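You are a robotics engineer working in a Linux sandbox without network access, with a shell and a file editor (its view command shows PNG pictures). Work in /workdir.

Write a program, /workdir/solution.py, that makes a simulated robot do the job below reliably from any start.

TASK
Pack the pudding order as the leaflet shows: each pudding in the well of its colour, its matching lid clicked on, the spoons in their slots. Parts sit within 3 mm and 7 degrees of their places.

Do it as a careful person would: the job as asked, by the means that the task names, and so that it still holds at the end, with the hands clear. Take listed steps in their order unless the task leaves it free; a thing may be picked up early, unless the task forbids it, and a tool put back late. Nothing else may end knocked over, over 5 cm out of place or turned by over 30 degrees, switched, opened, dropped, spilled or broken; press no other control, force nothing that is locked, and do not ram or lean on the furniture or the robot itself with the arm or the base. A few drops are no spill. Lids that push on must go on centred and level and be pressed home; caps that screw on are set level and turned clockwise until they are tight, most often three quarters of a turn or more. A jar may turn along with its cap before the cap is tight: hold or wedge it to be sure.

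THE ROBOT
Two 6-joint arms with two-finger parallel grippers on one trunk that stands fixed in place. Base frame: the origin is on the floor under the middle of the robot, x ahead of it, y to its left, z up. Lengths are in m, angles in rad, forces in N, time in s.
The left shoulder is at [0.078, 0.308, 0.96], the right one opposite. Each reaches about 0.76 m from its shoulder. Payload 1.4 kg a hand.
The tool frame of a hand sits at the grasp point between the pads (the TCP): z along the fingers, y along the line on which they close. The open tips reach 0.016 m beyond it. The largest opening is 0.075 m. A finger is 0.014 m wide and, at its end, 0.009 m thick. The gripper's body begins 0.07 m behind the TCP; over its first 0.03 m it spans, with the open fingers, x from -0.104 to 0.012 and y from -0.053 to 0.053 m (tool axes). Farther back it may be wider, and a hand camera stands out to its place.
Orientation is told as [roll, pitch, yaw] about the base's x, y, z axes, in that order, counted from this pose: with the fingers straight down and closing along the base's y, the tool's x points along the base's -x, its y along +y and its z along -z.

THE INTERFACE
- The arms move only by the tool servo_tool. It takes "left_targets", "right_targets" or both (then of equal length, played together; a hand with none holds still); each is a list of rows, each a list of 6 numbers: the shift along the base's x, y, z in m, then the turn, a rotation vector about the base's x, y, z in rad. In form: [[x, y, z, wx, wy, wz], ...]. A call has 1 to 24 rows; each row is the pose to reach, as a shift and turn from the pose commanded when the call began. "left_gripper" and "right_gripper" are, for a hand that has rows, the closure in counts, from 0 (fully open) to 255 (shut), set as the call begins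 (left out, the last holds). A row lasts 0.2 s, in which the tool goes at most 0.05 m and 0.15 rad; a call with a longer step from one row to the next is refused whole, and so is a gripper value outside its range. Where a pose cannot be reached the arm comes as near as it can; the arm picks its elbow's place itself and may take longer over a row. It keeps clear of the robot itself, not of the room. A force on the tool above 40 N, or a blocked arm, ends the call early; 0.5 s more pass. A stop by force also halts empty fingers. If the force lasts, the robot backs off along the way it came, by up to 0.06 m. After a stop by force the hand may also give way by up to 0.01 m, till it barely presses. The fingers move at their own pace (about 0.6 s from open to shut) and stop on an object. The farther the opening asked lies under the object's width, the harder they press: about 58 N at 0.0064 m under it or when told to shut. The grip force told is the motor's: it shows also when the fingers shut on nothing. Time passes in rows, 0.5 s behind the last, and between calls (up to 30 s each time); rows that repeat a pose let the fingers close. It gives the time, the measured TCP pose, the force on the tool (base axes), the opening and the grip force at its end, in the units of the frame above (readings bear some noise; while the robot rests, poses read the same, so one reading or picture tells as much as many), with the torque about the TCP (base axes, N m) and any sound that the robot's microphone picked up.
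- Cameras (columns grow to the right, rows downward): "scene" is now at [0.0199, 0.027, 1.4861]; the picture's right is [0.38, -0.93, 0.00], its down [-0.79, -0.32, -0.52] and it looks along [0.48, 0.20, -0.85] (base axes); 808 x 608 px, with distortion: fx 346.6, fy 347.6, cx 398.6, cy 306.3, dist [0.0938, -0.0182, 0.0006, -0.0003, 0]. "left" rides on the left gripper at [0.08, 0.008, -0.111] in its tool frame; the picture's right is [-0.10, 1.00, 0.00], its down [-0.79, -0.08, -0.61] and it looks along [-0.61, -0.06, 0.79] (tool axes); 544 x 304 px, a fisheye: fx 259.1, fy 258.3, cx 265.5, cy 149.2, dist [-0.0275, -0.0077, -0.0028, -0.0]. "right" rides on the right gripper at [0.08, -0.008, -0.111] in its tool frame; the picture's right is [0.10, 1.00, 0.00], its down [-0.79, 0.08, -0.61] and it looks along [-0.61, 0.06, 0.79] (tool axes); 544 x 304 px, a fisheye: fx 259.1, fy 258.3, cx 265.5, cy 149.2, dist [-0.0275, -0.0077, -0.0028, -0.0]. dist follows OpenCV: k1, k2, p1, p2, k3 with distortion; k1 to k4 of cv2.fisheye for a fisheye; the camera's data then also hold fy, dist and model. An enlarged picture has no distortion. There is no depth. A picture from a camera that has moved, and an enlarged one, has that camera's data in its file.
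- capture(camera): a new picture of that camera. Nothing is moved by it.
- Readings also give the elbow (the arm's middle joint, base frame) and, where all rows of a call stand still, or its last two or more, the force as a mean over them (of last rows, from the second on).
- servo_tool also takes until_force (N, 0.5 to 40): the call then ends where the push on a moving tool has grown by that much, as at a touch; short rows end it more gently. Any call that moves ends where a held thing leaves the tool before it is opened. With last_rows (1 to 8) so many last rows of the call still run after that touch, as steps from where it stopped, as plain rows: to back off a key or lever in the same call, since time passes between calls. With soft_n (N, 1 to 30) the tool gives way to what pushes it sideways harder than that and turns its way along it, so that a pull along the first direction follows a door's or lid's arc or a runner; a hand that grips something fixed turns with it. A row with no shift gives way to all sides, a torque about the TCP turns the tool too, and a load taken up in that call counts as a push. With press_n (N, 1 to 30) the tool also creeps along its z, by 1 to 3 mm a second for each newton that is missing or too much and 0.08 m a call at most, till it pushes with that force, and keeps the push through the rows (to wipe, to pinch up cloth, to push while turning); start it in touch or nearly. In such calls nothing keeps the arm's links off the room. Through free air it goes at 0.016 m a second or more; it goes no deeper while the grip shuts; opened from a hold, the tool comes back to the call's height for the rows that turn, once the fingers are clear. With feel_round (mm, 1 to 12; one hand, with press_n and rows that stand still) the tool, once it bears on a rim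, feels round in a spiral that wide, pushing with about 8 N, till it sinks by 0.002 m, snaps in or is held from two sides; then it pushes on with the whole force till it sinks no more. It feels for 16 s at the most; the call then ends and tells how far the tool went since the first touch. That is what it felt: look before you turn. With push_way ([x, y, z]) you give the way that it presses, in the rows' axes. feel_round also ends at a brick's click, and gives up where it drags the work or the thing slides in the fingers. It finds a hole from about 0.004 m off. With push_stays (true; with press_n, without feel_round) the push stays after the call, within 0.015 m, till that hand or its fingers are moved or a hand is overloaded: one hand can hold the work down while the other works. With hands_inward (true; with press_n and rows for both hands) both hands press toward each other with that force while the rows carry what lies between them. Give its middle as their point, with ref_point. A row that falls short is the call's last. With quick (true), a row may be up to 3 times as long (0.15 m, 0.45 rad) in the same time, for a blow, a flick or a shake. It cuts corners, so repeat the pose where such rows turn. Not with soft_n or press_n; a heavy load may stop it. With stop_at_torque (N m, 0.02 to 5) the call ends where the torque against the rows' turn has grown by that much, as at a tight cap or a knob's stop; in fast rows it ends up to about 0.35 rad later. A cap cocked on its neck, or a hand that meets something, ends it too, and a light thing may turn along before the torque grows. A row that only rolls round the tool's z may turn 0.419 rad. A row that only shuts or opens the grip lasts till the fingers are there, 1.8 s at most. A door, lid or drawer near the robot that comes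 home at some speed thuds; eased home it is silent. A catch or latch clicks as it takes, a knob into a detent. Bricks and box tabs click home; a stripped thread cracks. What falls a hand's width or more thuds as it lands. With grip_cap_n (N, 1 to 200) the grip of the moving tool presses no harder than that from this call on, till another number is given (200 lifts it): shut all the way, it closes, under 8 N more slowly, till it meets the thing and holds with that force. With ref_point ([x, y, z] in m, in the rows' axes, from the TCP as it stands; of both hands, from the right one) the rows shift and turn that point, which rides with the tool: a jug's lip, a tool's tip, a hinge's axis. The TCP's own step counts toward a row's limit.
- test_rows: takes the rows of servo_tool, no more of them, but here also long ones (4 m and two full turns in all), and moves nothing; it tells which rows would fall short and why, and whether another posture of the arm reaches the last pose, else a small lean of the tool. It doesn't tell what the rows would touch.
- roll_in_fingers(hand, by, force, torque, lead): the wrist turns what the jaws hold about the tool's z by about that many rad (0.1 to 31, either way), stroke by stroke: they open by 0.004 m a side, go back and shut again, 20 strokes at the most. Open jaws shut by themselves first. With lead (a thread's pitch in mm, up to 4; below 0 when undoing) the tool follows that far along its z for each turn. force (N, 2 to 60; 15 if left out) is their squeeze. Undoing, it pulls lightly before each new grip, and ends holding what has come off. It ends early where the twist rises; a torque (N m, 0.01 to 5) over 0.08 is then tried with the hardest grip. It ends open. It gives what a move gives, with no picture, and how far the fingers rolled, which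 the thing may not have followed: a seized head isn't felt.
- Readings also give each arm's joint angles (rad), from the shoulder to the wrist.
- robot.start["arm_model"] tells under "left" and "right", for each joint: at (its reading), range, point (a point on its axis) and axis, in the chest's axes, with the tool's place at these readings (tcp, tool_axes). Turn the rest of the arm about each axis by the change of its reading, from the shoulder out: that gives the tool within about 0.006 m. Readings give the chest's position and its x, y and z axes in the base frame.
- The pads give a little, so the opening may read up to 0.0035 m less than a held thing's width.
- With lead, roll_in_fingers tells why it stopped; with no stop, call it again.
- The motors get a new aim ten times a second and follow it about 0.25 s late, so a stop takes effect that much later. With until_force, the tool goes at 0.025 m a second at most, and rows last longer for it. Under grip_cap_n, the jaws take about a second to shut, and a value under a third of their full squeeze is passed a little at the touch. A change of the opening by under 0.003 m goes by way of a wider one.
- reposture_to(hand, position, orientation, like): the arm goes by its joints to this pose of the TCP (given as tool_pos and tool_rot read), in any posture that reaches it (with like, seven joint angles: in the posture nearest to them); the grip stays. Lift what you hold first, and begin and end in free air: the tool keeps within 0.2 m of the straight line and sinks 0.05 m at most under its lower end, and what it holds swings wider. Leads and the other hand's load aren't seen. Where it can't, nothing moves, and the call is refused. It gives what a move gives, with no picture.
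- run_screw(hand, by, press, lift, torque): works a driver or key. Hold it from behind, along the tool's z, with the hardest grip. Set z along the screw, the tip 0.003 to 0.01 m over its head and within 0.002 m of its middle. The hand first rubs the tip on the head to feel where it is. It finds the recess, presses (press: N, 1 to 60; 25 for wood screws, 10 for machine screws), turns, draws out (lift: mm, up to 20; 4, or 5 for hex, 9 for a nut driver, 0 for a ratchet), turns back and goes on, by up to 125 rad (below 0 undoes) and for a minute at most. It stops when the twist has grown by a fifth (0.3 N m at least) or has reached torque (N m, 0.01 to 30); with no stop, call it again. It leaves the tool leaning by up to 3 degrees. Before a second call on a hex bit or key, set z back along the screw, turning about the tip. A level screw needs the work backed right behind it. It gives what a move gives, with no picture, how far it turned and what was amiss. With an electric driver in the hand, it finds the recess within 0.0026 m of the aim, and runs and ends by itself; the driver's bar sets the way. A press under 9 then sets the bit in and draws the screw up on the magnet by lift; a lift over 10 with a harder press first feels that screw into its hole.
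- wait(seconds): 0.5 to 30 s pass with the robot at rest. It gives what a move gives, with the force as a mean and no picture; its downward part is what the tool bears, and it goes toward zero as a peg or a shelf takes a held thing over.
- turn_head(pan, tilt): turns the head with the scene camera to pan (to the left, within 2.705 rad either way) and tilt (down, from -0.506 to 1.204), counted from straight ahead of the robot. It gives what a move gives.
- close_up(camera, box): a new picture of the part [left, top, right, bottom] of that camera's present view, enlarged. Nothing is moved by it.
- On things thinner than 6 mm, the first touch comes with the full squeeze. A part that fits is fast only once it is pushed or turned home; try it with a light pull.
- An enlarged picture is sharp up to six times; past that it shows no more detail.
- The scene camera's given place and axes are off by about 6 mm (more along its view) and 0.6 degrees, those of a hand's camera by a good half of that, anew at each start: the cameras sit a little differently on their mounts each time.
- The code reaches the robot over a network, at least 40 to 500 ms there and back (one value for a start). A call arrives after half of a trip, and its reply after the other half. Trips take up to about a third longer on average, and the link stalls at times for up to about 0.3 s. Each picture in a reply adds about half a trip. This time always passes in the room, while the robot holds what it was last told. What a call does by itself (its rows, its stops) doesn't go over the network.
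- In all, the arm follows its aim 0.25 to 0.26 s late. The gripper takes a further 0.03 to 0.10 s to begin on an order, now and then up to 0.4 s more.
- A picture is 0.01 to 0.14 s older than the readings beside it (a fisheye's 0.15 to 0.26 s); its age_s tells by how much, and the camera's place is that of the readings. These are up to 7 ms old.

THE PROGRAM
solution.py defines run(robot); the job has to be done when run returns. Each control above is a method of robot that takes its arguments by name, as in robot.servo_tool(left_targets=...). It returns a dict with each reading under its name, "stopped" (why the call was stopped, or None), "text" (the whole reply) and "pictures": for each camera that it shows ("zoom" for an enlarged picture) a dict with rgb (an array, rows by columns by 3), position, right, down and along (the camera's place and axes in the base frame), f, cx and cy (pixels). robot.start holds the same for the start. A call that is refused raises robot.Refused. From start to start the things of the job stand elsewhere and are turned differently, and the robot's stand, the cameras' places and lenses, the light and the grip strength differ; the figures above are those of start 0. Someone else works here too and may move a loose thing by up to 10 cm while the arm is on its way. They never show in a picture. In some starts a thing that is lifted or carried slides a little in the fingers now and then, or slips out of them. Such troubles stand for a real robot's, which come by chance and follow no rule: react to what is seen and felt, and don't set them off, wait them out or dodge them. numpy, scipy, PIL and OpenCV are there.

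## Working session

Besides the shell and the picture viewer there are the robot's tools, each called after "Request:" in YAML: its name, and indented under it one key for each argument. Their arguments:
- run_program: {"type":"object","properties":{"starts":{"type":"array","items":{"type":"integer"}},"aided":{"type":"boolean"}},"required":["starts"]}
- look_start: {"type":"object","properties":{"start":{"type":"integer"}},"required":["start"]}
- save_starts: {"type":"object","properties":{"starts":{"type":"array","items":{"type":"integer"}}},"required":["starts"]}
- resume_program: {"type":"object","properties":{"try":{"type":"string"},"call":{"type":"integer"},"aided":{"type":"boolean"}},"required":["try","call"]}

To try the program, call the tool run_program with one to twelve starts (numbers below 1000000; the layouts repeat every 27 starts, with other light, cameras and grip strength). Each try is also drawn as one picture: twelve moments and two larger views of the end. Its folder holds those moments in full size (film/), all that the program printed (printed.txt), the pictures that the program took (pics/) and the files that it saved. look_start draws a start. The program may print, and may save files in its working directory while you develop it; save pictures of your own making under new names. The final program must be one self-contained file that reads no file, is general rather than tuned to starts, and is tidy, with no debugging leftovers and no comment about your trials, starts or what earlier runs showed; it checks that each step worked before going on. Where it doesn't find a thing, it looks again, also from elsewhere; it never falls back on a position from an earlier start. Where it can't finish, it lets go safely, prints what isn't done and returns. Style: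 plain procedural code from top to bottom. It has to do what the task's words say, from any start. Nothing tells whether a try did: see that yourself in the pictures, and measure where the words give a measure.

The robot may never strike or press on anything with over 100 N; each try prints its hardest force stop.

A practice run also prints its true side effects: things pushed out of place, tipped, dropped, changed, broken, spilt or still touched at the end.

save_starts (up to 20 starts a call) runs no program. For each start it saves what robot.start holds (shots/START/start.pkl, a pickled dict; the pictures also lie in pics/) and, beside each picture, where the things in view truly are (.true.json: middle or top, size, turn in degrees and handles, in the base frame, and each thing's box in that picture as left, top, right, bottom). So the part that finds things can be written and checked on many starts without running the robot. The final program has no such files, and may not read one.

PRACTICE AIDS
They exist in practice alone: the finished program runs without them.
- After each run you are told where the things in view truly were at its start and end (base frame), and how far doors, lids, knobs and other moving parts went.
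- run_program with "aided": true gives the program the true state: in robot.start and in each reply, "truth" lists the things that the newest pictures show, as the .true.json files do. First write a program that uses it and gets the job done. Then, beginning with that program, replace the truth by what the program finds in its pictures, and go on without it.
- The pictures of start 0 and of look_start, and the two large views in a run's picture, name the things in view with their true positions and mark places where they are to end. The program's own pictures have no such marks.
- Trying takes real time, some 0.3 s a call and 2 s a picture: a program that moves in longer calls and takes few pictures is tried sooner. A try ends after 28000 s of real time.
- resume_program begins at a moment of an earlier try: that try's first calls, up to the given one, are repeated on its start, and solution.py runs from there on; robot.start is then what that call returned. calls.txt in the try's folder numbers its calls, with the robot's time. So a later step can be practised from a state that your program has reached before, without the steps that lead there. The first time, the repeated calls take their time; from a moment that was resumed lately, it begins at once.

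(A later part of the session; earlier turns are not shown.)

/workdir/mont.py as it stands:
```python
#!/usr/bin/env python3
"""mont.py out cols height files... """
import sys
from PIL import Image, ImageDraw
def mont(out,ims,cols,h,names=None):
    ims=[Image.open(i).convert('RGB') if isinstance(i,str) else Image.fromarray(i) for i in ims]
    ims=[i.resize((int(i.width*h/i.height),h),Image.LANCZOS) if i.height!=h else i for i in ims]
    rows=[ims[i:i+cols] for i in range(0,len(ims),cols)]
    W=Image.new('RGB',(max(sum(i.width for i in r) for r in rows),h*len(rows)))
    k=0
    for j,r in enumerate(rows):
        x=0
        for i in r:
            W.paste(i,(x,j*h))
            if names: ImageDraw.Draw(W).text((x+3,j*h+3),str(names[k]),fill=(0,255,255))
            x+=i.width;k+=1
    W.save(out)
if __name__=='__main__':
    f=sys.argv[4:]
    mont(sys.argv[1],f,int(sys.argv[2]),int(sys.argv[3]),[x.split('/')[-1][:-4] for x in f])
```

Request:
run_program:
  starts: [14]

```text
start 14: the program ran to its end; ended at 23 s after 29 calls; force stops 0; side effects: none; picture: runs/007_start14/film.png
truly, at the start (base frame, m): matcha pudding middle [0.478, 0.123, 0.778], turned -78.0 degrees; mango pudding middle [0.71, -0.103, 0.778], turned -108.0 degrees; berry pudding middle [0.783, 0.062, 0.778], turned -107.0 degrees; cocoa pudding middle [0.617, 0.205, 0.778], turned 133.0 degrees; birch spoon middle [0.714, -0.007, 0.795], turned -135.0 degrees; birch spoon middle [0.672, -0.049, 0.795], turned -135.0 degrees; birch spoon middle [0.417, -0.304, 0.795], turned -135.0 degrees; birch spoon middle [0.375, -0.346, 0.795], turned -135.0 degrees; green pudding lid middle [0.286, -0.355, 0.755], turned 176.0 degrees; yellow pudding lid middle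 [0.53, 0.031, 0.755], turned -127.0 degrees; pink pudding lid middle [0.543, -0.278, 0.755], turned -39.0 degrees; brown pudding lid middle [0.202, -0.23, 0.755], turned -135.0 degrees; pulp carrier middle [0.453, -0.085, 0.764], turned -135.0 degrees; pudding board middle [0.491, -0.124, 0.758], turned -135.0 degrees
truly, at the end (base frame, m): matcha pudding middle [0.478, 0.123, 0.778], turned -78.0 degrees; mango pudding middle [0.71, -0.103, 0.778], turned -108.0 degrees; berry pudding middle [0.783, 0.062, 0.778], turned -107.0 degrees; cocoa pudding middle [0.617, 0.205, 0.778], turned 133.0 degrees; birch spoon middle [0.714, -0.007, 0.795], turned -135.0 degrees; birch spoon middle [0.672, -0.049, 0.795], turned -135.0 degrees; birch spoon middle [0.417, -0.304, 0.795], turned -135.0 degrees; birch spoon middle [0.375, -0.346, 0.795], turned -135.0 degrees; green pudding lid middle [0.286, -0.355, 0.755], turned 176.0 degrees; yellow pudding lid middle [0.53, 0.031, 0.755], turned -127.0 degrees; pink pudding lid middle [0.543, -0.278, 0.755], turned -39.0 degrees; brown pudding lid middle [0.202, -0.23, 0.755], turned -135.0 degrees; pulp carrier middle [0.453, -0.085, 0.764], turned -135.0 degrees; pudding board middle [0.491, -0.124, 0.758], turned -135.0 degrees; pudding order leaflet middle [0.705, -0.388, 0.873], turned -133.0 degrees
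```

```bash
cd /workdir; D=$(ls -d runs/* | tail -1); cat $D/say.txt | cut -c1-300; python3 mont.py tmp/a.png 3 400 $(ls $D/pics/*.png | tail -3)
```

```text
go right [ 0.32 -0.23  0.93] err [ 0.  -0.6 -1.3] [-0.   0.3 -0.2] F [1.9, 1.7, 1.0] w 0.075 0.1 None 1.7 []
roll0 0.765 right hand would fall short: row 12, 13, 14 (row 12: the arm would meet the robot's body; short by 0.006 m and 0.0 rad; no clear posture reaches the last pose from here)
roll0 0.82 right hand would fall short: row 11, 12, 13, 14 (row 11: the arm would meet the robot's body; short by 0.013 m and 0.0 rad; no clear posture reaches the last pose from here)
roll90 0.765 right hand would fall short: row 9, 10, 11, 12, 13, 14 (row 9: the arm would meet the robot's body; short by 0.008 m and 0.0 rad; no clear posture reaches the last pose from here)
roll90 0.82 right hand would fall short: row 9, 10, 11, 12, 13, 14 (row 9: the arm would meet the robot's body; short by 0.006 m and 0.0 rad; no clear posture reaches the last pose from here)
roll-70 0.765 right hand would fall short: row 9, 10, 11, 12, 13, 14 (row 9: the arm would meet the robot's body; short by 0.005 m and 0.0 rad; no clear posture reaches the last pose from here)
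roll-70 0.82 right hand would fall short: row 9, 10, 11, 12, 13, 14 (row 9: the arm would meet the robot's body; short by 0.004 m and 0.0 rad; no clear posture reaches the last pose from here)
roll90t20 0.765 right hand would fall short: row 9, 10, 11, 12, 13, 14 (row 9: the arm would meet the robot's body; short by 0.008 m and 0.0 rad; no clear posture reaches the last pose from here)
roll90t20 0.82 right hand would fall short: row 9, 10, 11, 12, 13, 14 (row 9: the arm would meet the robot's body; short by 0.006 m and 0.0 rad; no clear posture reaches the last pose from here)
r60t-15 0.765 right hand would fall short: row 10, 11, 12, 13, 14 (row 10: the arm would meet the robot's body; short by 0.006 m and 0.0 rad; no clear posture reaches the last pose from here)
r60t-15 0.82 right hand would fall short: row 10, 11, 12, 13, 14 (row 10: the arm would meet the robot's body; short by 0.006 m and 0.0 rad; no clear posture reaches the last pose from here)
r0t-18 0.765 every row is in reach
r0t-18 0.82 right hand would fall short: row 14 (row 14: the arm would meet the robot's body; short by 0.012 m and 0.0 rad; no clear posture reaches the last pose from here)
r120t15 0.765 right hand would fall short: row 6, 7, 8, 9, 10, 11, 12, 13, 14 (row 6: the arm would meet the robot's body; short by 0.008 m and 0.0 rad; no clear posture reaches the last pose from here)
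r120t15 0.82 right hand would fall short: row 8, 9, 10, 11, 12, 13, 14 (row 8: the arm would meet the robot's body; short by 0.005 m and 0.0 rad; no clear posture reaches the last pose from here)
go right [ 0.3  -0.2   0.83] err [ 2.1 -0.3  1.8] [ 0.3 -0.2 -0.1] F [1.7, 0.6, -0.2] w 0.075 0.0 None 7.3 []
go right [ 0.32 -0.3   0.95] err [-3.4  2.7 -1.1] [ 0.4 -0.2  0.6] F [-0.7, 0.4, -0.4] w 0.075 0.1 None 10.7 []
go left [0.45 0.25 0.98] err [ 1.6  0.8 -0.4] [0.2 0.1 0. ] F [4.0, -0.8, 1.5] w 0.075 0.1 None 12.8 []
go left [0.706  0.0876 0.9   ] err [-3.5  0.6  1. ] [-0.   0.  -0.1] F [-5.9, 3.0, 1.0] w 0.075 0.0 None 15.7 []
go left [0.744  0.0751 0.87  ] err [ 1.4 -2.   0.6] [-0.2 -0.4 -0.1] F [-7.6, 2.6, 0.9] w 0.075 0.1 None 16.8 []
[0.319, 1.192, 0.0, 0.894, -0.192, 1.571, 0.0]
go left [0.7535 0.072  0.87  ] err [ 1.3 -0.8  0.7] [-0.1 -0.2 -0. ] F [-1.8, 1.0, 0.1] w 0.075 0.0 None 17.8 []
[0.318, 1.258, 0.0, 0.757, -0.117, 1.571, 0.0]
go left [0.763  0.0689 0.87  ] err [-1.2  0.5 -4. ] [ 0.3  0.8 -0. ] F [0.8, -0.5, 0.2] w 0.075 0.0 None 18.7 []
[0.318, 1.342, 0.0, 0.593, -0.019, 1.571, 0.0]
go left [0.7677 0.0673 0.87  ] err [-1.9  1.  -1.5] [ 0.1  0.4 -0. ] F [-4.0, 1.1, 0.8] w 0.075 0.1 None 19.6 []
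[0.318, 1.384, 0.0, 0.504, 0.021, 1.569, 0.0]
go left [0.7725 0.0657 0.87  ] err [-3.8  1.4 -9. ] [ 0.3  1.  -0. ] F [-0.3, 0.6, -0.8] w 0.075 0.0 None 20.5 []
[0.318, 1.499, 0.0, 0.288, 0.134, 1.571, 0.0]
go left [0.7772 0.0642 0.87  ] err [-3.1  0.9  5.7] [-0.6 -1.6 -0. ] F [0.5, -0.4, -0.3] w 0.075 0.1 None 21.4 [('left hand out of reach, approached as far as the arm can', 'row 1 (row 1: the arm is stretched; short by 0.012 m and 0.017 rad)')]
[0.318, 1.492, 0.0, 0.284, 0.094, 1.571, 0.0]
go left [0.725  0.0814 0.9   ] err [0.3 1.4 5.1] [-0.1 -0.6  0.4] F [4.3, -2.0, -1.2] w 0.075 0.0 None 23.2 []
```

View /workdir/tmp/a.png

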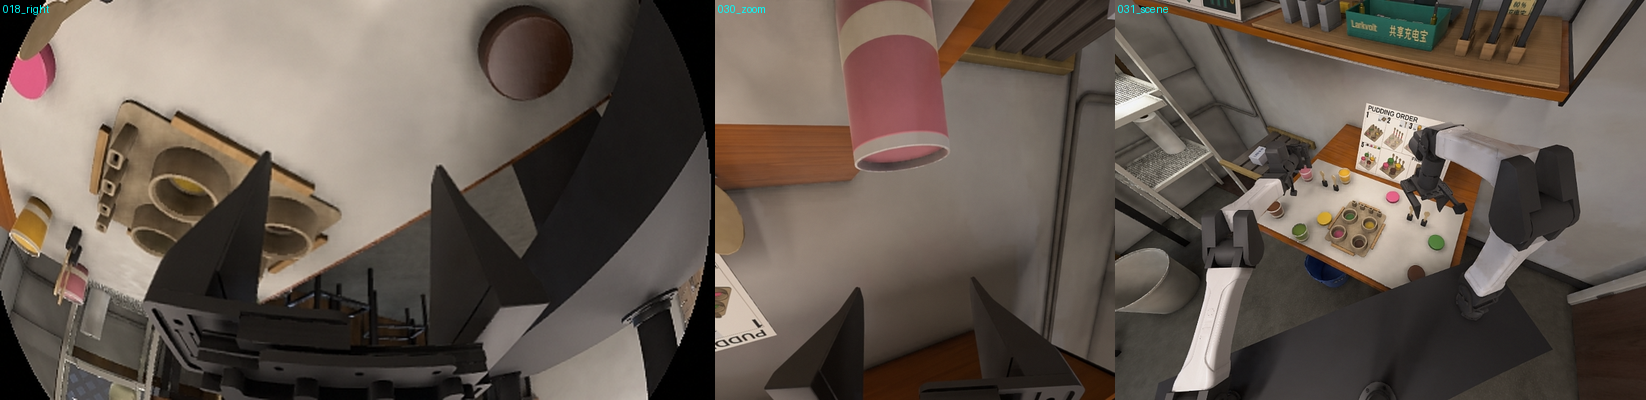

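```bash
cd /workdir; ls; cat src/10_head.py; cat src/20_plan.py
```

```text
colstat.py
fit_carrier.py
fit_parts.py
fit_parts2.py
geofit.py
kin.py
meas.py
mk.sh
mont.py
pics
reach.py
runs
shots
solution.py
src
start0
tmp
xlib.py
"""Pack the pudding order in the leaflet's order: spoons, back puddings, front puddings, lids.

Every part is located by fitting a model of its edges to close-up pictures. The same fits tell how far
each hand truly is from its readings, so all goals are worked out as true poses (4x4 matrices in the
base frame) and turned into readings only when the arm moves.
"""
import itertools

import cv2
import numpy as np
from scipy.spatial.transform import Rotation

# The kit, in metres. A part's frame has its origin in the middle of its foot and z up. The carrier's
# x points from the wells to the spoon slots.
BOARD_Z = 0.748
BOARD_X, BOARD_Y = (-0.155, 0.265), (-0.38, 0.38)
LEAFLET_X = 0.30
FLOOR = 0.004
WELLS = {"matcha": (0.0255, 0.046), "mango": (0.0255, -0.046), "cocoa": (-0.0625, -0.046), "berry": (-0.0625, 0.046)}
WELL_TOP = 0.028
SLOTS = [(0.0875, y) for y in (0.06, 0.02, -0.02, -0.06)]
SLOT_TOP = 0.032
STANDS = [(0.13, y) for y in (0.24, 0.18, -0.18, -0.24)]
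STAND_TOP = 0.028
HEIGHT = {"cup": 0.060, "lid": 0.014, "spoon": 0.095}
LID_SEAT = 0.049

# The arm: link lengths, the tool's offset from the wrist, and the joints' ranges.
ARMS = ("left", "right")
ARM_BASE = {"left": np.array([0.06, 0.3]), "right": np.array([0.06, -0.3])}
SHOULDER_Z, SHOULDER_OUT, UPPER_ARM, FOREARM, WRIST_LINK = 0.96, 0.02, 0.264, 0.2522, 0.074
WRIST_IN_TOOL = np.array([-0.044, 0.0, -0.166])
JOINT_LOW = np.array([-2.5, -1.536, 0.035, -1.536, -1.536, -2.059])
JOINT_HIGH = np.array([2.5, 2.059, 3.054, 1.536, 1.536, 2.059])
FULL_OPENING = 0.075
POINTING_DOWN = np.diag([-1.0, 1.0, -1.0])
UP = np.array([0.0, 0.0, 1.0])


# ---------------------------------------------------------------- poses

def turn(vector):
    return Rotation.from_rotvec(vector).as_matrix()


def turn_vector(matrix):
    return Rotation.from_matrix(matrix).as_rotvec()


def unit(vectors):
    return vectors / (np.linalg.norm(vectors, axis=-1, keepdims=True) + 1e-12)


def pose_of(position=(0, 0, 0), axes=np.eye(3)):
    pose = np.eye(4)
    pose[:3, :3], pose[:3, 3] = axes, position
    return pose


def spin(angle):
    return pose_of(axes=turn(UP * angle))


def inverse(pose):
    return pose_of(-pose[:3, 3] @ pose[:3, :3], pose[:3, :3].T)


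def placed(pose, points):
    return np.asarray(points) @ pose[:3, :3].T + pose[:3, 3]


def shifted(poses, shift):
    poses = poses.copy()
    poses[..., :3, 3] += shift
    return poses


def nudged(pose, twist, pivot=(0, 0, 0)):
    """The pose after a shift and a turn (base axes) about a point given in the pose's own frame."""
    centre, axes = placed(pose, pivot), turn(twist[3:])
    return pose_of(centre + twist[:3] + axes @ (pose[:3, 3] - centre), axes @ pose[:3, :3])


def twist_between(start, end, pivot=(0, 0, 0)):
    return np.r_[placed(end, pivot) - placed(start, pivot), turn_vector(end[:3, :3] @ start[:3, :3].T)]


def heading(pose):
    return np.arctan2(pose[1, 0], pose[0, 0])


def lean(pose):
    return np.arccos(np.clip(pose[2, 2], -1, 1))


def tool_axes(yaw, tilt):
    """Fingers down, then tilted forward about the line on which they close, then turned about the vertical."""
    return turn(UP * yaw) @ turn([0, -tilt, 0]) @ POINTING_DOWN


# ---------------------------------------------------------------- reach and clearance

def arm_joints(arm, poses):
    """Joint angles for an array of tool poses, and the reach that is left over."""
    tool_x, tool_z = poses[:, :3, 0], poses[:, :3, 2]
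    wrist = poses[:, :3, 3] + poses[:, :3, :3] @ WRIST_IN_TOOL
    flat = wrist[:, :2] - ARM_BASE[arm]
    azimuth = np.arctan2(flat[:, 1], flat[:, 0])
    outward = np.c_[unit(flat), np.zeros(len(flat))]
    pitch = np.arctan2((tool_z * outward).sum(1), tool_z[:, 2]) % (2 * np.pi)
    swing = np.arcsin(np.clip((tool_z * np.cross(UP, outward)).sum(1), -1, 1))
    out = np.linalg.norm(flat, axis=1) - SHOULDER_OUT - WRIST_LINK * np.sin(pitch)
    rise = wrist[:, 2] - SHOULDER_Z - WRIST_LINK * np.cos(pitch)
    span = np.hypot(out, rise)
    bend = np.arccos(np.clip((span ** 2 - UPPER_ARM ** 2 - FOREARM ** 2) / (2 * UPPER_ARM * FOREARM), -1, 1))
    shoulder = np.arctan2(out, rise) - np.arctan2(FOREARM * np.sin(bend), UPPER_ARM + FOREARM * np.cos(bend))
    elbow = bend + 0.24
    unrolled = np.cos(pitch)[:, None] * outward - np.sin(pitch)[:, None] * UP
    roll = np.arctan2((tool_x * np.cross(tool_z, unrolled)).sum(1), (tool_x * unrolled).sum(1))
    return np.c_[azimuth, shoulder, elbow, pitch - shoulder - elbow, swing, roll], UPPER_ARM + FOREARM - span


def strain(world, arm, poses):
    """0 for poses well within the arm's range, rising to 1 at its limits and above 1 beyond them."""
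    joints, spare = arm_joints(arm, reading_for(world, arm, poses))
    slack = np.minimum(joints - JOINT_LOW, JOINT_HIGH - joints).min(1)
    return np.maximum(0, np.maximum(1 - spare / 0.015, 1 - slack / 0.2))


def hand_spheres(opening):
    """The hand as spheres (x, y, z, radius) in the tool frame; also which of them are fingertips."""
    outline = [(-0.005, 0.016), (-0.013, 0.008), (-0.021, 0), (-0.029, -0.008), (-0.037, -0.016), (-0.045, -0.025),
               (-0.056, -0.033), (-0.067, -0.04), (-0.085, -0.046), (-0.104, -0.052), (-0.008, -0.002),
               (-0.014, -0.017), (-0.027, -0.032)] + [(0.006, z) for z in (0.016, 0.004, -0.01, -0.025, -0.04, -0.056)]
    spheres = [(x, side * (opening / 2 + thickness), z, 0)
               for x, z in outline for side in (1, -1) for thickness in (0, max(0.009, 0.007 - 0.36 * z))]
    spheres += [(x, y, -0.076, 0.015) for x in (-0.09, -0.06, -0.03, -0.003) for y in (-0.04, 0, 0.04)]
    spheres += [(-0.044, 0, -0.115, 0.034), (-0.044, 0, -0.16, 0.036), (-0.044, 0, -0.21, 0.05),
                (0.025, 0, -0.111, 0.012), (0.05, 0, -0.111, 0.012), (0.078, 0.008, -0.111, 0.016),
                (0.078, -0.008, -0.111, 0.016)]
    spheres = np.array(spheres)
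    return spheres, spheres[:, 2] > -0.012


def part_spheres(kind):
    if kind == "spoon":
        return np.array([(0, 0, z, 0.005) for z in np.arange(0.005, 0.07, 0.012)] + [(0, 0, 0.081, 0.012)])
    levels = [(0.016, 0.006), (0.019, 0.03), (0.021, 0.054)] if kind == "cup" else [(0.024, 0.007)]
    return np.array([(r * np.cos(a), r * np.sin(a), z, 0.007) for r, z in levels for a in np.arange(8) * np.pi / 4])


def obstacles(world, without=()):
    """Upright prisms: x, y, heading, half length, half width, corner radius and the height of the top."""
    def prism(pose, half_x, half_y, radius, top):
        return pose[0, 3], pose[1, 3], heading(pose), half_x, half_y, radius, pose[2, 3] + top

    prisms = {"deck": prism(np.eye(4), 0.16, 0.43, 0, 0.895), "plate": prism(world["carrier"], 0.115, 0.103, 0, 0.009)}
    for flavour, place in WELLS.items():
        prisms[flavour + " well"] = prism(on_carrier(world, place), 0, 0, 0.032, WELL_TOP)
    for number, place in enumerate(SLOTS):
        prisms[f"slot {number}"] = prism(on_carrier(world, place), 0.004, 0.007, 0.003, SLOT_TOP)
    for number, pose in enumerate(world["stands"]):
        prisms[f"stand {number}"] = prism(pose, 0.005, 0.008, 0.003, STAND_TOP)
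    for name, part in world["parts"].items():
        pose, kind = part["pose"], part["kind"]
        if pose is None:
            continue
        if lean(pose) < 0.3:
            size = {"cup": (0, 0, 0.027), "lid": (0, 0, 0.03), "spoon": (0, 0.009, 0.002)}[kind]
            prisms[name] = prism(pose, *size, HEIGHT[kind])
        else:
            balls = part_spheres(kind)
            points = placed(pose, balls[:, :3])
            flat = pose_of(points.mean(0), turn(UP * np.arctan2(pose[1, 2], pose[0, 2])))
            extent = (np.abs(placed(inverse(flat), points)) + balls[:, 3:]).max(0)
            prisms[name] = prism(flat, extent[0], extent[1], 0, extent[2])
    return np.array([row for name, row in prisms.items() if name not in without])


def clearance(world, poses, spheres, may_skim, prisms):
    """The least gap between the spheres and the room, for each pose. Some spheres may skim the board."""
    points = poses[:, None, :3, 3] + spheres[:, :3] @ poses[:, :3, :3].transpose(0, 2, 1)
    height = points[..., 2] - BOARD_Z
    depth = (points - world["carrier"][:3, 3]) @ world["carrier"][:3, 0]
    gaps = np.minimum(np.where(may_skim & (height > 0), 0.03, height), LEAFLET_X + 0.3 * height - depth)
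    low, high = points.min((0, 1)), points.max((0, 1))
    for x, y, yaw, half_x, half_y, radius, top in prisms:
        size = np.hypot(half_x, half_y) + radius + 0.08
        if top < low[2] - 0.08 or not (low[0] - size < x < high[0] + size and low[1] - size < y < high[1] + size):
            continue
        dx, dy = points[..., 0] - x, points[..., 1] - y
        along = np.abs(dx * np.cos(yaw) + dy * np.sin(yaw)) - half_x
        across = np.abs(dy * np.cos(yaw) - dx * np.sin(yaw)) - half_y
        beside = np.hypot(np.maximum(along, 0), np.maximum(across, 0)) + np.minimum(np.maximum(along, across), 0) - radius
        above = points[..., 2] - top
        gap = np.hypot(np.maximum(beside, 0), np.maximum(above, 0)) + np.minimum(np.maximum(beside, above), 0)
        gaps = np.minimum(gaps, gap)
    return (gaps - spheres[:, 3]).min(1)


def on_carrier(world, place, height=0.0):
    return world["carrier"] @ pose_of([*place, height])


# ---------------------------------------------------------------- grasps

def grasp_choices(kind):
    """Ways to hold a part: the tool's pose in the part's frame, the width held, and a cost."""
    choices = []

    def add(point, yaw, degrees, width, cost):
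        choices.append({"pose": pose_of(point, tool_axes(yaw, np.radians(degrees))), "width": width, "cost": cost,
                        "tilt": degrees})

    if kind == "cup":
        for degrees in (-30, -15, 0, 12, 22, 32, 42, 50, 58, 65):
            add([0, 0, 0.048 + 0.004 * (degrees > 45)], 0, degrees, 0.053, (abs(degrees - 15) / 30) ** 2)
        for short, degrees in itertools.product((0.007, 0.013, 0.018), (60, 64, 68)):
            add([-short, 0, 0.056], 0, degrees, 0.053, 3 + 400 * short)
    if kind == "lid":
        for degrees in (-18, -10, 0, 10, 18, 25, 32, 40, 50):
            tilt = np.radians(degrees)
            corner = tool_axes(0, tilt) @ [0.006 if degrees >= 0 else -0.005, 0, 0.016]
            ahead = np.copysign(0.0055 * max(0, 1 - abs(degrees) / 50), degrees)
            add(np.array([-ahead, 0, 0.002]) - corner, 0, degrees, 0.06, (abs(degrees - 10) / 25) ** 2)
    if kind == "spoon":
        for degrees in (-20, -10, 0, 10, 20, 30, 40, 50, 58, 65, 72):
            point = np.array([0, 0, 0.079]) - tool_axes(np.pi / 2, np.radians(degrees)) @ [-0.001, 0, 0.007]
            add(point, np.pi / 2, degrees, 0.003, (abs(degrees - 10) / 35) ** 2)
        for degrees in (30, 45, 60, 68, 75):
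            add([0, 0, 0.079], 0, degrees, 0.022, 8 + (degrees / 50) ** 2)
    return choices


def alike_poses(kind, pose):
    """The poses that a part's symmetry makes equal to this one."""
    count = 2 if kind == "spoon" else 24
    return np.array([pose @ spin(2 * np.pi * step / count) for step in range(count)])


def opening_for(grasp, margin):
    return min(FULL_OPENING, grasp["width"] + 2 * margin)


def rate_stations(world, arm, poses, opening, prisms, rise):
    """Cost of working at each pose, which the hand also has to rise from, and the best way to draw back empty."""
    spheres, tips = hand_spheres(opening)
    back = -poses[:, :3, 2]
    ways = np.array([np.tile(UP, (len(poses), 1)), unit(back + UP), back])

    def rate(shifts):
        tried = np.concatenate([shifted(poses, shift) for shift in shifts])
        load = strain(world, arm, tried).reshape(len(shifts), -1).max(0)
        gap = np.zeros(len(poses))
        within = load < 1
        if within.any():
            gap[within] = clearance(world, tried[np.tile(within, len(shifts))], spheres, tips, prisms) \
                .reshape(len(shifts), -1).min(0)
        return np.where(gap > 0.001, 5 * load ** 3 + 8 * np.maximum(0, 1 - gap / 0.016) ** 2, np.inf)

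    costs = np.array([rate([way * distance for distance in (0.02, 0.045)]) for way in ways])
    costs += 0.05 * np.arange(len(ways))[:, None]
    joints = arm_joints(arm, poses)[0]
    total = rate([UP * 0, UP * rise]) + 0.5 * costs.min(0) + 0.15 * joints[:, 5] ** 2 + 0.5 * joints[:, 4] ** 2
    return total, ways[costs.argmin(0), np.arange(len(poses))]


def best_station(world, arm, kind, pose, grasp, margin, prisms, rise):
    """Where the tool best stands to hold a part at this pose in this way."""
    frames = alike_poses(kind, pose)
    costs, ways = rate_stations(world, arm, frames @ grasp["pose"], opening_for(grasp, margin), prisms, rise)
    best = costs.argmin()
    return {"cost": costs[best], "part": frames[best], "tool": frames[best] @ grasp["pose"], "way": ways[best]}


def plan_transfer(world, name, source, goal):
    """The cheapest arm and grasp to take a part from source to goal. Each is a site: a pose, the fixtures
    that it sits in, and how far it must rise to be free of them."""
    kind = world["parts"][name]["kind"]
    around_source = obstacles(world, [name, *source["in"]])
    around_goal = obstacles(world, [name, *goal["in"]])
    best = {"cost": np.inf}
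    for grasp in sorted(grasp_choices(kind), key=lambda choice: choice["cost"]):
        for arm in ARMS:
            if grasp["cost"] >= best["cost"]:
                return best
            pick = best_station(world, arm, kind, source["pose"], grasp, 0.011, around_source, source["rise"])
            if grasp["cost"] + pick["cost"] < best["cost"]:
                put = best_station(world, arm, kind, goal["pose"], grasp, 0.006, around_goal, goal["rise"])
                cost = grasp["cost"] + pick["cost"] + put["cost"]
                if cost < best["cost"]:
                    best = {"cost": cost, "name": name, "arm": arm, "grasp": grasp, "pick": pick, "put": put,
                            "source": source, "goal": goal}
    return best
```

```bash
cd /workdir; cat xlib.py; cat mk.sh; cat reach.py; cat geofit.py
```

```text
import numpy as np, time, pickle, cv2
from scipy.spatial.transform import Rotation as Rot
DOWN=np.diag([-1.,1.,-1.])
def rotv(v): return Rot.from_rotvec(v).as_matrix()
def logv(R): return Rot.from_matrix(R).as_rotvec()
def rpy2R(r): return Rot.from_euler('xyz',r).as_matrix()@DOWN
def ori(az,tilt,roll=0):
    return rotv([0,0,np.radians(az)])@rotv([0,-np.radians(tilt),0])@rotv([0,0,np.radians(roll)])@DOWN
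class X:
    def __init__(s,robot):
        s.robot=robot; s.r=robot.start; s.log=[]; s.cam={k:dict(v) for k,v in robot.start['pictures'].items()}
    def pose(s,h): return np.array(s.r[h+'_tool_pos']),rpy2R(s.r[h+'_tool_rot'])
    def go(s,h,p,R=None,grip=None,step=0.03,hold=0,**kw):
        p0,R0=s.pose(h)
        if R is None: R=R0
        d=np.array(p)-p0; w=logv(R@R0.T)
        n=int(max(1,np.ceil(np.linalg.norm(d)/step),np.ceil(np.linalg.norm(w)/0.12)))
        n=min(n,24-hold)
        rows=[list(np.r_[d,w]*min(1,(i+1)/n)) for i in range(n+hold)]
        a={h+'_targets':rows}
        if grip is not None: a[h+'_gripper']=grip
        r=s.robot.servo_tool(**a,**kw); s.r=r
        p1,R1=s.pose(h)
        s.say('go',h,np.round(p,4),'err',np.round((p1-p)*1000,1),np.round(np.degrees(logv(R1@R.T)),1),'F',r[h+'_wrist_force'],'w',r[h+'_gripper_width'],r[h+'_finger_force'],r['stopped'],r['time'],[ (k,v) for k,v in r.items() if k not in s.robot.start and 'mean' not in k and 'allow' not in k])
        return r
    def zoom(s,cam,box,tag=''):
        r=s.robot.close_up(camera=cam,box=[int(b) for b in box]); z=r['pictures']['zoom']
        s.log.append(dict(cam=cam,box=box,tag=tag,pic=z,r={k:v for k,v in s.r.items() if k not in('pictures','text')}))
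        return z
    def cap(s,cam,tag=''):
        r=s.robot.capture(camera=cam); z=r['pictures'][cam]
        s.log.append(dict(cam=cam,box=None,tag=tag,pic=z,r={k:v for k,v in s.r.items() if k not in('pictures','text')}))
        return z
    def save(s): pickle.dump(s.log,open('log.pkl','wb'))
    def say(s,*a):
        with open('say.txt','a') as f: print(*a,file=f)
    def rows(s,h,rows,tag='',**kw):
        rows=np.array(rows,float)
        if rows.shape[1]==3: rows=np.c_[rows,0*rows]
        r=s.robot.servo_tool(**{h+'_targets':rows.tolist()},**kw); s.r=r
        s.cum=getattr(s,'cum',np.zeros(3))+rows[-1,:3]
        p,R=s.pose(h); p0,R0=s.ref
        s.say(tag,'cmd',np.round(s.cum*1000,1),'act',np.round((p-p0)*1000,1),'off',np.round((p-p0-s.cum)*1000,1),np.round(np.degrees(logv(R@R0.T)),1),'F',r[h+'_wrist_force'],r['stopped'] or '',r['time'],[ (k,v) for k,v in r.items() if k not in s.robot.start and 'mean' not in k and 'allow' not in k] or '')
        return r
    def zero(s,h): s.ref=s.pose(h); s.cum=np.zeros(3)
#!/bin/bash
cat xlib.py - > solution.py
import json, pickle, time, sys
exec(open('src/10_head.py').read()+open('src/20_plan.py').read())
def reading_for(w,a,p): return p
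FL=dict(green='matcha',yellow='mango',pink='berry',brown='cocoa')
def truth_world(s):
    T=json.load(open(f'shots/{s}/pics/000_scene.true.json'))['things']
    sp=[t for t in T if 'spoon' in t['name']]; R=turn(UP*np.radians(sp[0]['yaw']+90)); c=np.mean([t['centre'] for t in sp],0)-R@[0.13,0,0]; c[2]=BOARD_Z
    w=dict(carrier=pose_of(c,R),parts={}); w['stands']=[on_carrier(w,p) for p in STANDS]
    for i in range(4): w['parts'][f'spoon {i}']=dict(kind='spoon',pose=w['stands'][i])
    for t in T:
        n=t['name'].split()
        if n[-1]=='pudding': w['parts'][n[0]+' cup']=dict(kind='cup',pose=pose_of([*t['centre'][:2],BOARD_Z]))
        if n[-1]=='lid': w['parts'][FL[n[0]]+' lid']=dict(kind='lid',pose=pose_of([*t['centre'][:2],BOARD_Z]))
    if 'cocoa cup' not in w['parts']: w['parts']['cocoa cup']=dict(kind='cup',pose=pose_of([0.7,0.3,BOARD_Z]))
    return w
def d(p): return 'NONE' if p['cost']==np.inf else f"{p['arm'][0]}{p['grasp']['tilt']}{'E' if p['grasp']['width']==0.022 else ''}:{p['cost']:.1f}"
if __name__=='__main__':
  for s in range(27):
    w=truth_world(s); out=[]; t=time.time()
    sp=list(range(4)); sl=list(range(4))
    while sp:
        P=[(plan_transfer(w,f'spoon {i}',dict(pose=w['stands'][i],rise=0.036,**{'in':[f'stand {i}']}),dict(pose=on_carrier(w,SLOTS[j],FLOOR),rise=0.036,**{'in':[f'slot {j}']})),i,j) for i in sp for j in sl[:1]]
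        p,i,j=min(P,key=lambda x:x[0]['cost']); out.append(f's{i}>{j} '+d(p)); sp.remove(i); sl.remove(j); w['parts'][f'spoon {i}']['pose']=on_carrier(w,SLOTS[j],FLOOR)
    for k in('cup','lid'):
      out.append('|')
      for f in WELLS:
        n=f+' '+k; g=on_carrier(w,WELLS[f],FLOOR+(LID_SEAT if k=='lid' else 0))
        p=plan_transfer(w,n,dict(pose=w['parts'][n]['pose'],rise=0.02,**{'in':[]}),dict(pose=g,rise=0.034 if k=='cup' else 0.02,**{'in':[f+' well',f+' cup']}))
        if p['cost']>5:
            q=min((best_station(w,a,k,w['parts'][n]['pose'],g_,0.011,obstacles(w,[n]),0.01)['cost']+g_['cost'],a[0],g_['tilt'],round(g_['pose'][0,3],3)) for a in ARMS for g_ in grasp_choices(k)); out.append(d(p)+f'(pick {q[1]}{q[2]} {q[3]}:{q[0]:.1f})')
        else: out.append(d(p))
        w['parts'][n]['pose']=g
    print(s,' '.join(out),round(time.time()-t,1),flush=True)
import numpy as np, pickle, cv2
from xlib import *
from meas import axes
from scipy.optimize import least_squares
def prep(p):
    return cv2.GaussianBlur(np.log(p['rgb'].astype('f4')+8),(0,0),0.8)
def proj(p,at,ax,P):
    c=(P-at)@ax
    return p['f']*c[:,:2]/np.maximum(c[:,2:],1e-3)+[p['cx'],p['cy']]
def ring(c,r,n,sign=1,w=(1,1,1)):
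    a=np.arange(n)*2*np.pi/n; o=np.c_[np.cos(a),np.sin(a),0*a]
    return np.c_[np.array(c)+r*o, np.c_[-np.sin(a),np.cos(a),0*a], sign*o, np.tile(w,(n,1))]
def seg(a,b,n,out,w=(1,1,1)):
    a=np.array(a,float);b=np.array(b,float);t=(np.arange(n)+.5)[:,None]/n
    return np.c_[a+(b-a)*t,np.tile((b-a)/np.linalg.norm(b-a),(n,1)),np.tile(out,(n,1)),np.tile(w,(n,1))]
def rect(c,hx,hy,cut,nx,ny,sign=1,w=(1,1,1)):
    x,y,z=c
    return np.vstack([seg((x+s*hx,y-hy+cut,z),(x+s*hx,y+hy-cut,z),ny,(s*sign,0,0),w) for s in(1,-1)]+[seg((x-hx+cut,y+s*hy,z),(x+hx-cut,y+s*hy,z),nx,(0,s*sign,0),w) for s in(1,-1)])
def edges(img,uv,nrm,W,reach,bias=None):
    s=np.arange(-reach-1,reach+1.01,0.5,dtype='f4'); t=np.c_[-nrm[:,1],nrm[:,0]]
    prof=0
    for k in(-1.5,0,1.5):
        q=(uv[:,None]+k*t[:,None]+s[None,:,None]*nrm[:,None]).astype('f4')
        prof=prof+cv2.remap(img,q[...,0],q[...,1],cv2.INTER_LINEAR,borderMode=cv2.BORDER_REPLICATE)/3
    g=prof[:,:-2]-prof[:,2:]; s=s[1:-1]
    n=np.linalg.norm(W,axis=1,keepdims=True)
    sc=np.where(n>0,np.einsum('nkc,nc->nk',g,W/np.maximum(n,1e-9)),np.linalg.norm(g,axis=2))
    pk=(sc[:,1:-1]>=sc[:,:-2])&(sc[:,1:-1]>sc[:,2:])
    v=np.where(pk,np.maximum(sc[:,1:-1],0)**0.5*np.exp(-0.5*(s[1:-1]/(0.7*reach))**2),0)
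    i=v.argmax(1)+1; r=np.arange(len(uv)); a,b,c=sc[r,i-1],sc[r,i],sc[r,i+1]
    return s[i]+0.25*(a-c)/np.minimum(a-2*b+c,-1e-6), np.where(v.max(1)>0,b,0)
def assoc(p,img,at,ax,M,reach,solid=None,thr=0.025):
    uv=proj(p,at,ax,M[:,:3]); t=proj(p,at,ax,M[:,:3]+1e-4*M[:,3:6])-uv; t/=np.linalg.norm(t,axis=1,keepdims=True)+1e-12
    n=np.c_[-t[:,1],t[:,0]]; o=proj(p,at,ax,M[:,:3]+1e-4*M[:,6:9])-uv; n*=np.sign((n*o).sum(1))[:,None]
    H,W=img.shape[:2]; ok=(uv>4).all(1)&(uv[:,0]<W-5)&(uv[:,1]<H-5)
    if solid is not None:
        d=at-M[:,:3]; d/=np.linalg.norm(d,axis=1,keepdims=True)
        Q=M[:,None,:3]+d[:,None]*np.arange(0.002,0.09,0.0015)[None,:,None]
        ok&=~solid(Q).any(1)
    off,st=edges(img,uv,n,M[:,9:12],reach)
    return uv+off[:,None]*n,n,ok&(st>thr),uv,ok
def draw(p,uv,ok,tgt,good,k=2):
    im=cv2.resize(p['rgb'],None,fx=k,fy=k,interpolation=cv2.INTER_CUBIC)
    for u,o,t,g in zip(uv,ok,tgt,good):
        if o: cv2.circle(im,tuple(np.round((u+.5)*k-.5).astype(int).tolist()),1,(0,255,255) if g and np.linalg.norm(u-t)<1 else (255,0,0),-1)
    return im
def bundle(views,model,g0,fixed,solid=None,reaches=(5,4,3,2.5,2.5),sig=0.003,pw=(30,5)):
    names=[k for k in g0 if k not in fixed]; g=dict(g0); n=len(names); N=n+6*len(views)
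    for reach in reaches:
        data=[]
        for v in views:
            M=model(g,v['at']); dP=[(model({**g,k:g[k]+1e-5},v['at'])[:,:3]-M[:,:3])/1e-5 for k in names]
            t,nr,good,_,_=assoc(v['pic'],v['img'],v['at'],v['ax'],M,reach,solid and (lambda Q:solid(g,Q)))
            data.append((M[good,:3],np.array(dP).reshape(n,len(M),3)[:,good],t[good],nr[good]))
        dg=np.zeros(n)
        for it in range(5):
            H=np.zeros((N,N)); b=np.zeros(N)
            H[:n,:n]+=np.eye(n)/sig**2; b[:n]-=(np.array([g[k]-g0[k] for k in names])+dg)/sig**2
            for i,(v,(P,dP,t,nr)) in enumerate(zip(views,data)):
                P=P+np.einsum('k,knc->nc',dg,dP); p=v['pic']; d=P-v['at']; c=d@v['ax']
                r=((proj(p,v['at'],v['ax'],P)-t)*nr).sum(1)
                G=(p['f']/c[:,2:]*np.c_[nr,-(nr*c[:,:2]).sum(1)/c[:,2]])@v['ax'].T
                J=np.c_[np.einsum('knc,nc->nk',dP,G),-G,-np.cross(d,G)]
                w=1/(1+(r/(reach/5))**2); idx=np.r_[np.arange(n),n+6*i+np.arange(6)]
                H[np.ix_(idx,idx)]+=J.T@(J*w[:,None]); b[idx]-=J.T@(w*r)
                pr=np.repeat(pw,3)**2.; H[idx[n:],idx[n:]]+=pr; b[idx[n:]]-=pr*np.r_[v['at']-v['at0'],logv(v['ax']@v['ax0'].T)]
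            x=np.linalg.solve(H,b); dg+=x[:n]
            for i,v in enumerate(views): v['at']=v['at']+x[n+6*i:n+6*i+3]; v['ax']=rotv(x[n+6*i+3:n+6*i+6])@v['ax']
        for k,d in zip(names,dg): g[k]+=d
    for v in views:
        t,nr,good,uv,ok=assoc(v['pic'],v['img'],v['at'],v['ax'],model(g,v['at']),3,solid and (lambda Q:solid(g,Q)))
        v['draw']=draw(v['pic'],uv,ok,t,good); e=np.linalg.norm(t-uv,axis=1); v['inl']=(good&(e<1)).sum()/max(ok.sum(),1); v['med']=np.median(e[good])
    return g
def report(V,org):
  for v in V:
    l=v['l']; out=''
    if l['cam']!='scene':
        h=l['cam']; p=np.array(l['r'][h+'_tool_pos'])-org; R=rpy2R(l['r'][h+'_tool_rot']); D=v['ax']@v['ax0'].T
        out=(np.round((v['at']+D@(p-v['at0'])-p)*1000,1),np.round(np.degrees(logv(D)),2),np.round(np.degrees(R.T@logv(D)),2))
    else: out=(np.round((v['at']-v['at0'])*1000,1),np.round(np.degrees(logv(v['ax']@v['ax0'].T)),2))
    print(l['cam'],round(v['inl'],2),round(v['med'],2),*out)
def shift_search(v,M,pivot,solid=None,span=40):
    p=v['pic']; img=v['img']; best=(-1,)
    gx=cv2.Sobel(img,cv2.CV_32F,1,0)/8; gy=cv2.Sobel(img,cv2.CV_32F,0,1)/8
    gx=cv2.GaussianBlur(gx,(0,0),1.5);gy=cv2.GaussianBlur(gy,(0,0),1.5)
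    H,W=img.shape[:2]; d=np.arange(-span,span+1,2)
    for rot in np.radians([-3,0,3]):
      for sc in(-0.005,0,0.005):
        dirn=(pivot-v['at'])/np.linalg.norm(pivot-v['at'])
        ax=rotv(dirn*rot)@v['ax']; at=v['at']+sc*dirn
        t,n,good,uv,ok=assoc(p,img,at,ax,M,2,solid)
        k=max(1,ok.sum()//150);uv=uv[ok][::k];n=n[ok][::k];w=M[ok,9:12][::k]
        U=np.clip(uv[:,0,None,None]+d[None,None,:],0,W-1).astype(int);V=np.clip(uv[:,1,None,None]+d[None,:,None],0,H-1).astype(int)
        gr=-(gx[V,U]*n[:,0,None,None,None]+gy[V,U]*n[:,1,None,None,None]); nw=np.linalg.norm(w,axis=1)
        S=np.where(nw[:,None,None]>0,np.einsum('nijc,nc->nij',gr,w/np.maximum(nw,1e-9)[:,None]),np.linalg.norm(gr,axis=3))
        S=np.tanh(S/0.03).mean(0); i,j=np.unravel_index(S.argmax(),S.shape)
        if S.max()>best[0]: best=(S.max(),at,ax,d[j],d[i])
    _,at,ax,du,dv=best
    u=proj(p,at,ax,pivot[None])[0]; a=np.r_[(u-[p['cx'],p['cy']])/p['f'],1]; b=np.r_[(u+[du,dv]-[p['cx'],p['cy']])/p['f'],1]
    v['at']=at; v['ax']=ax@rotv(np.cross(b/np.linalg.norm(b),a/np.linalg.norm(a))); return best[0]
def mkview(l,org):
    p=l['pic']; U,_,Vt=np.linalg.svd(axes(p))
    return dict(pic=p,img=prep(p),at=p['position']-org,ax=U@Vt,l=l,at0=p['position']-org,ax0=U@Vt)
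```

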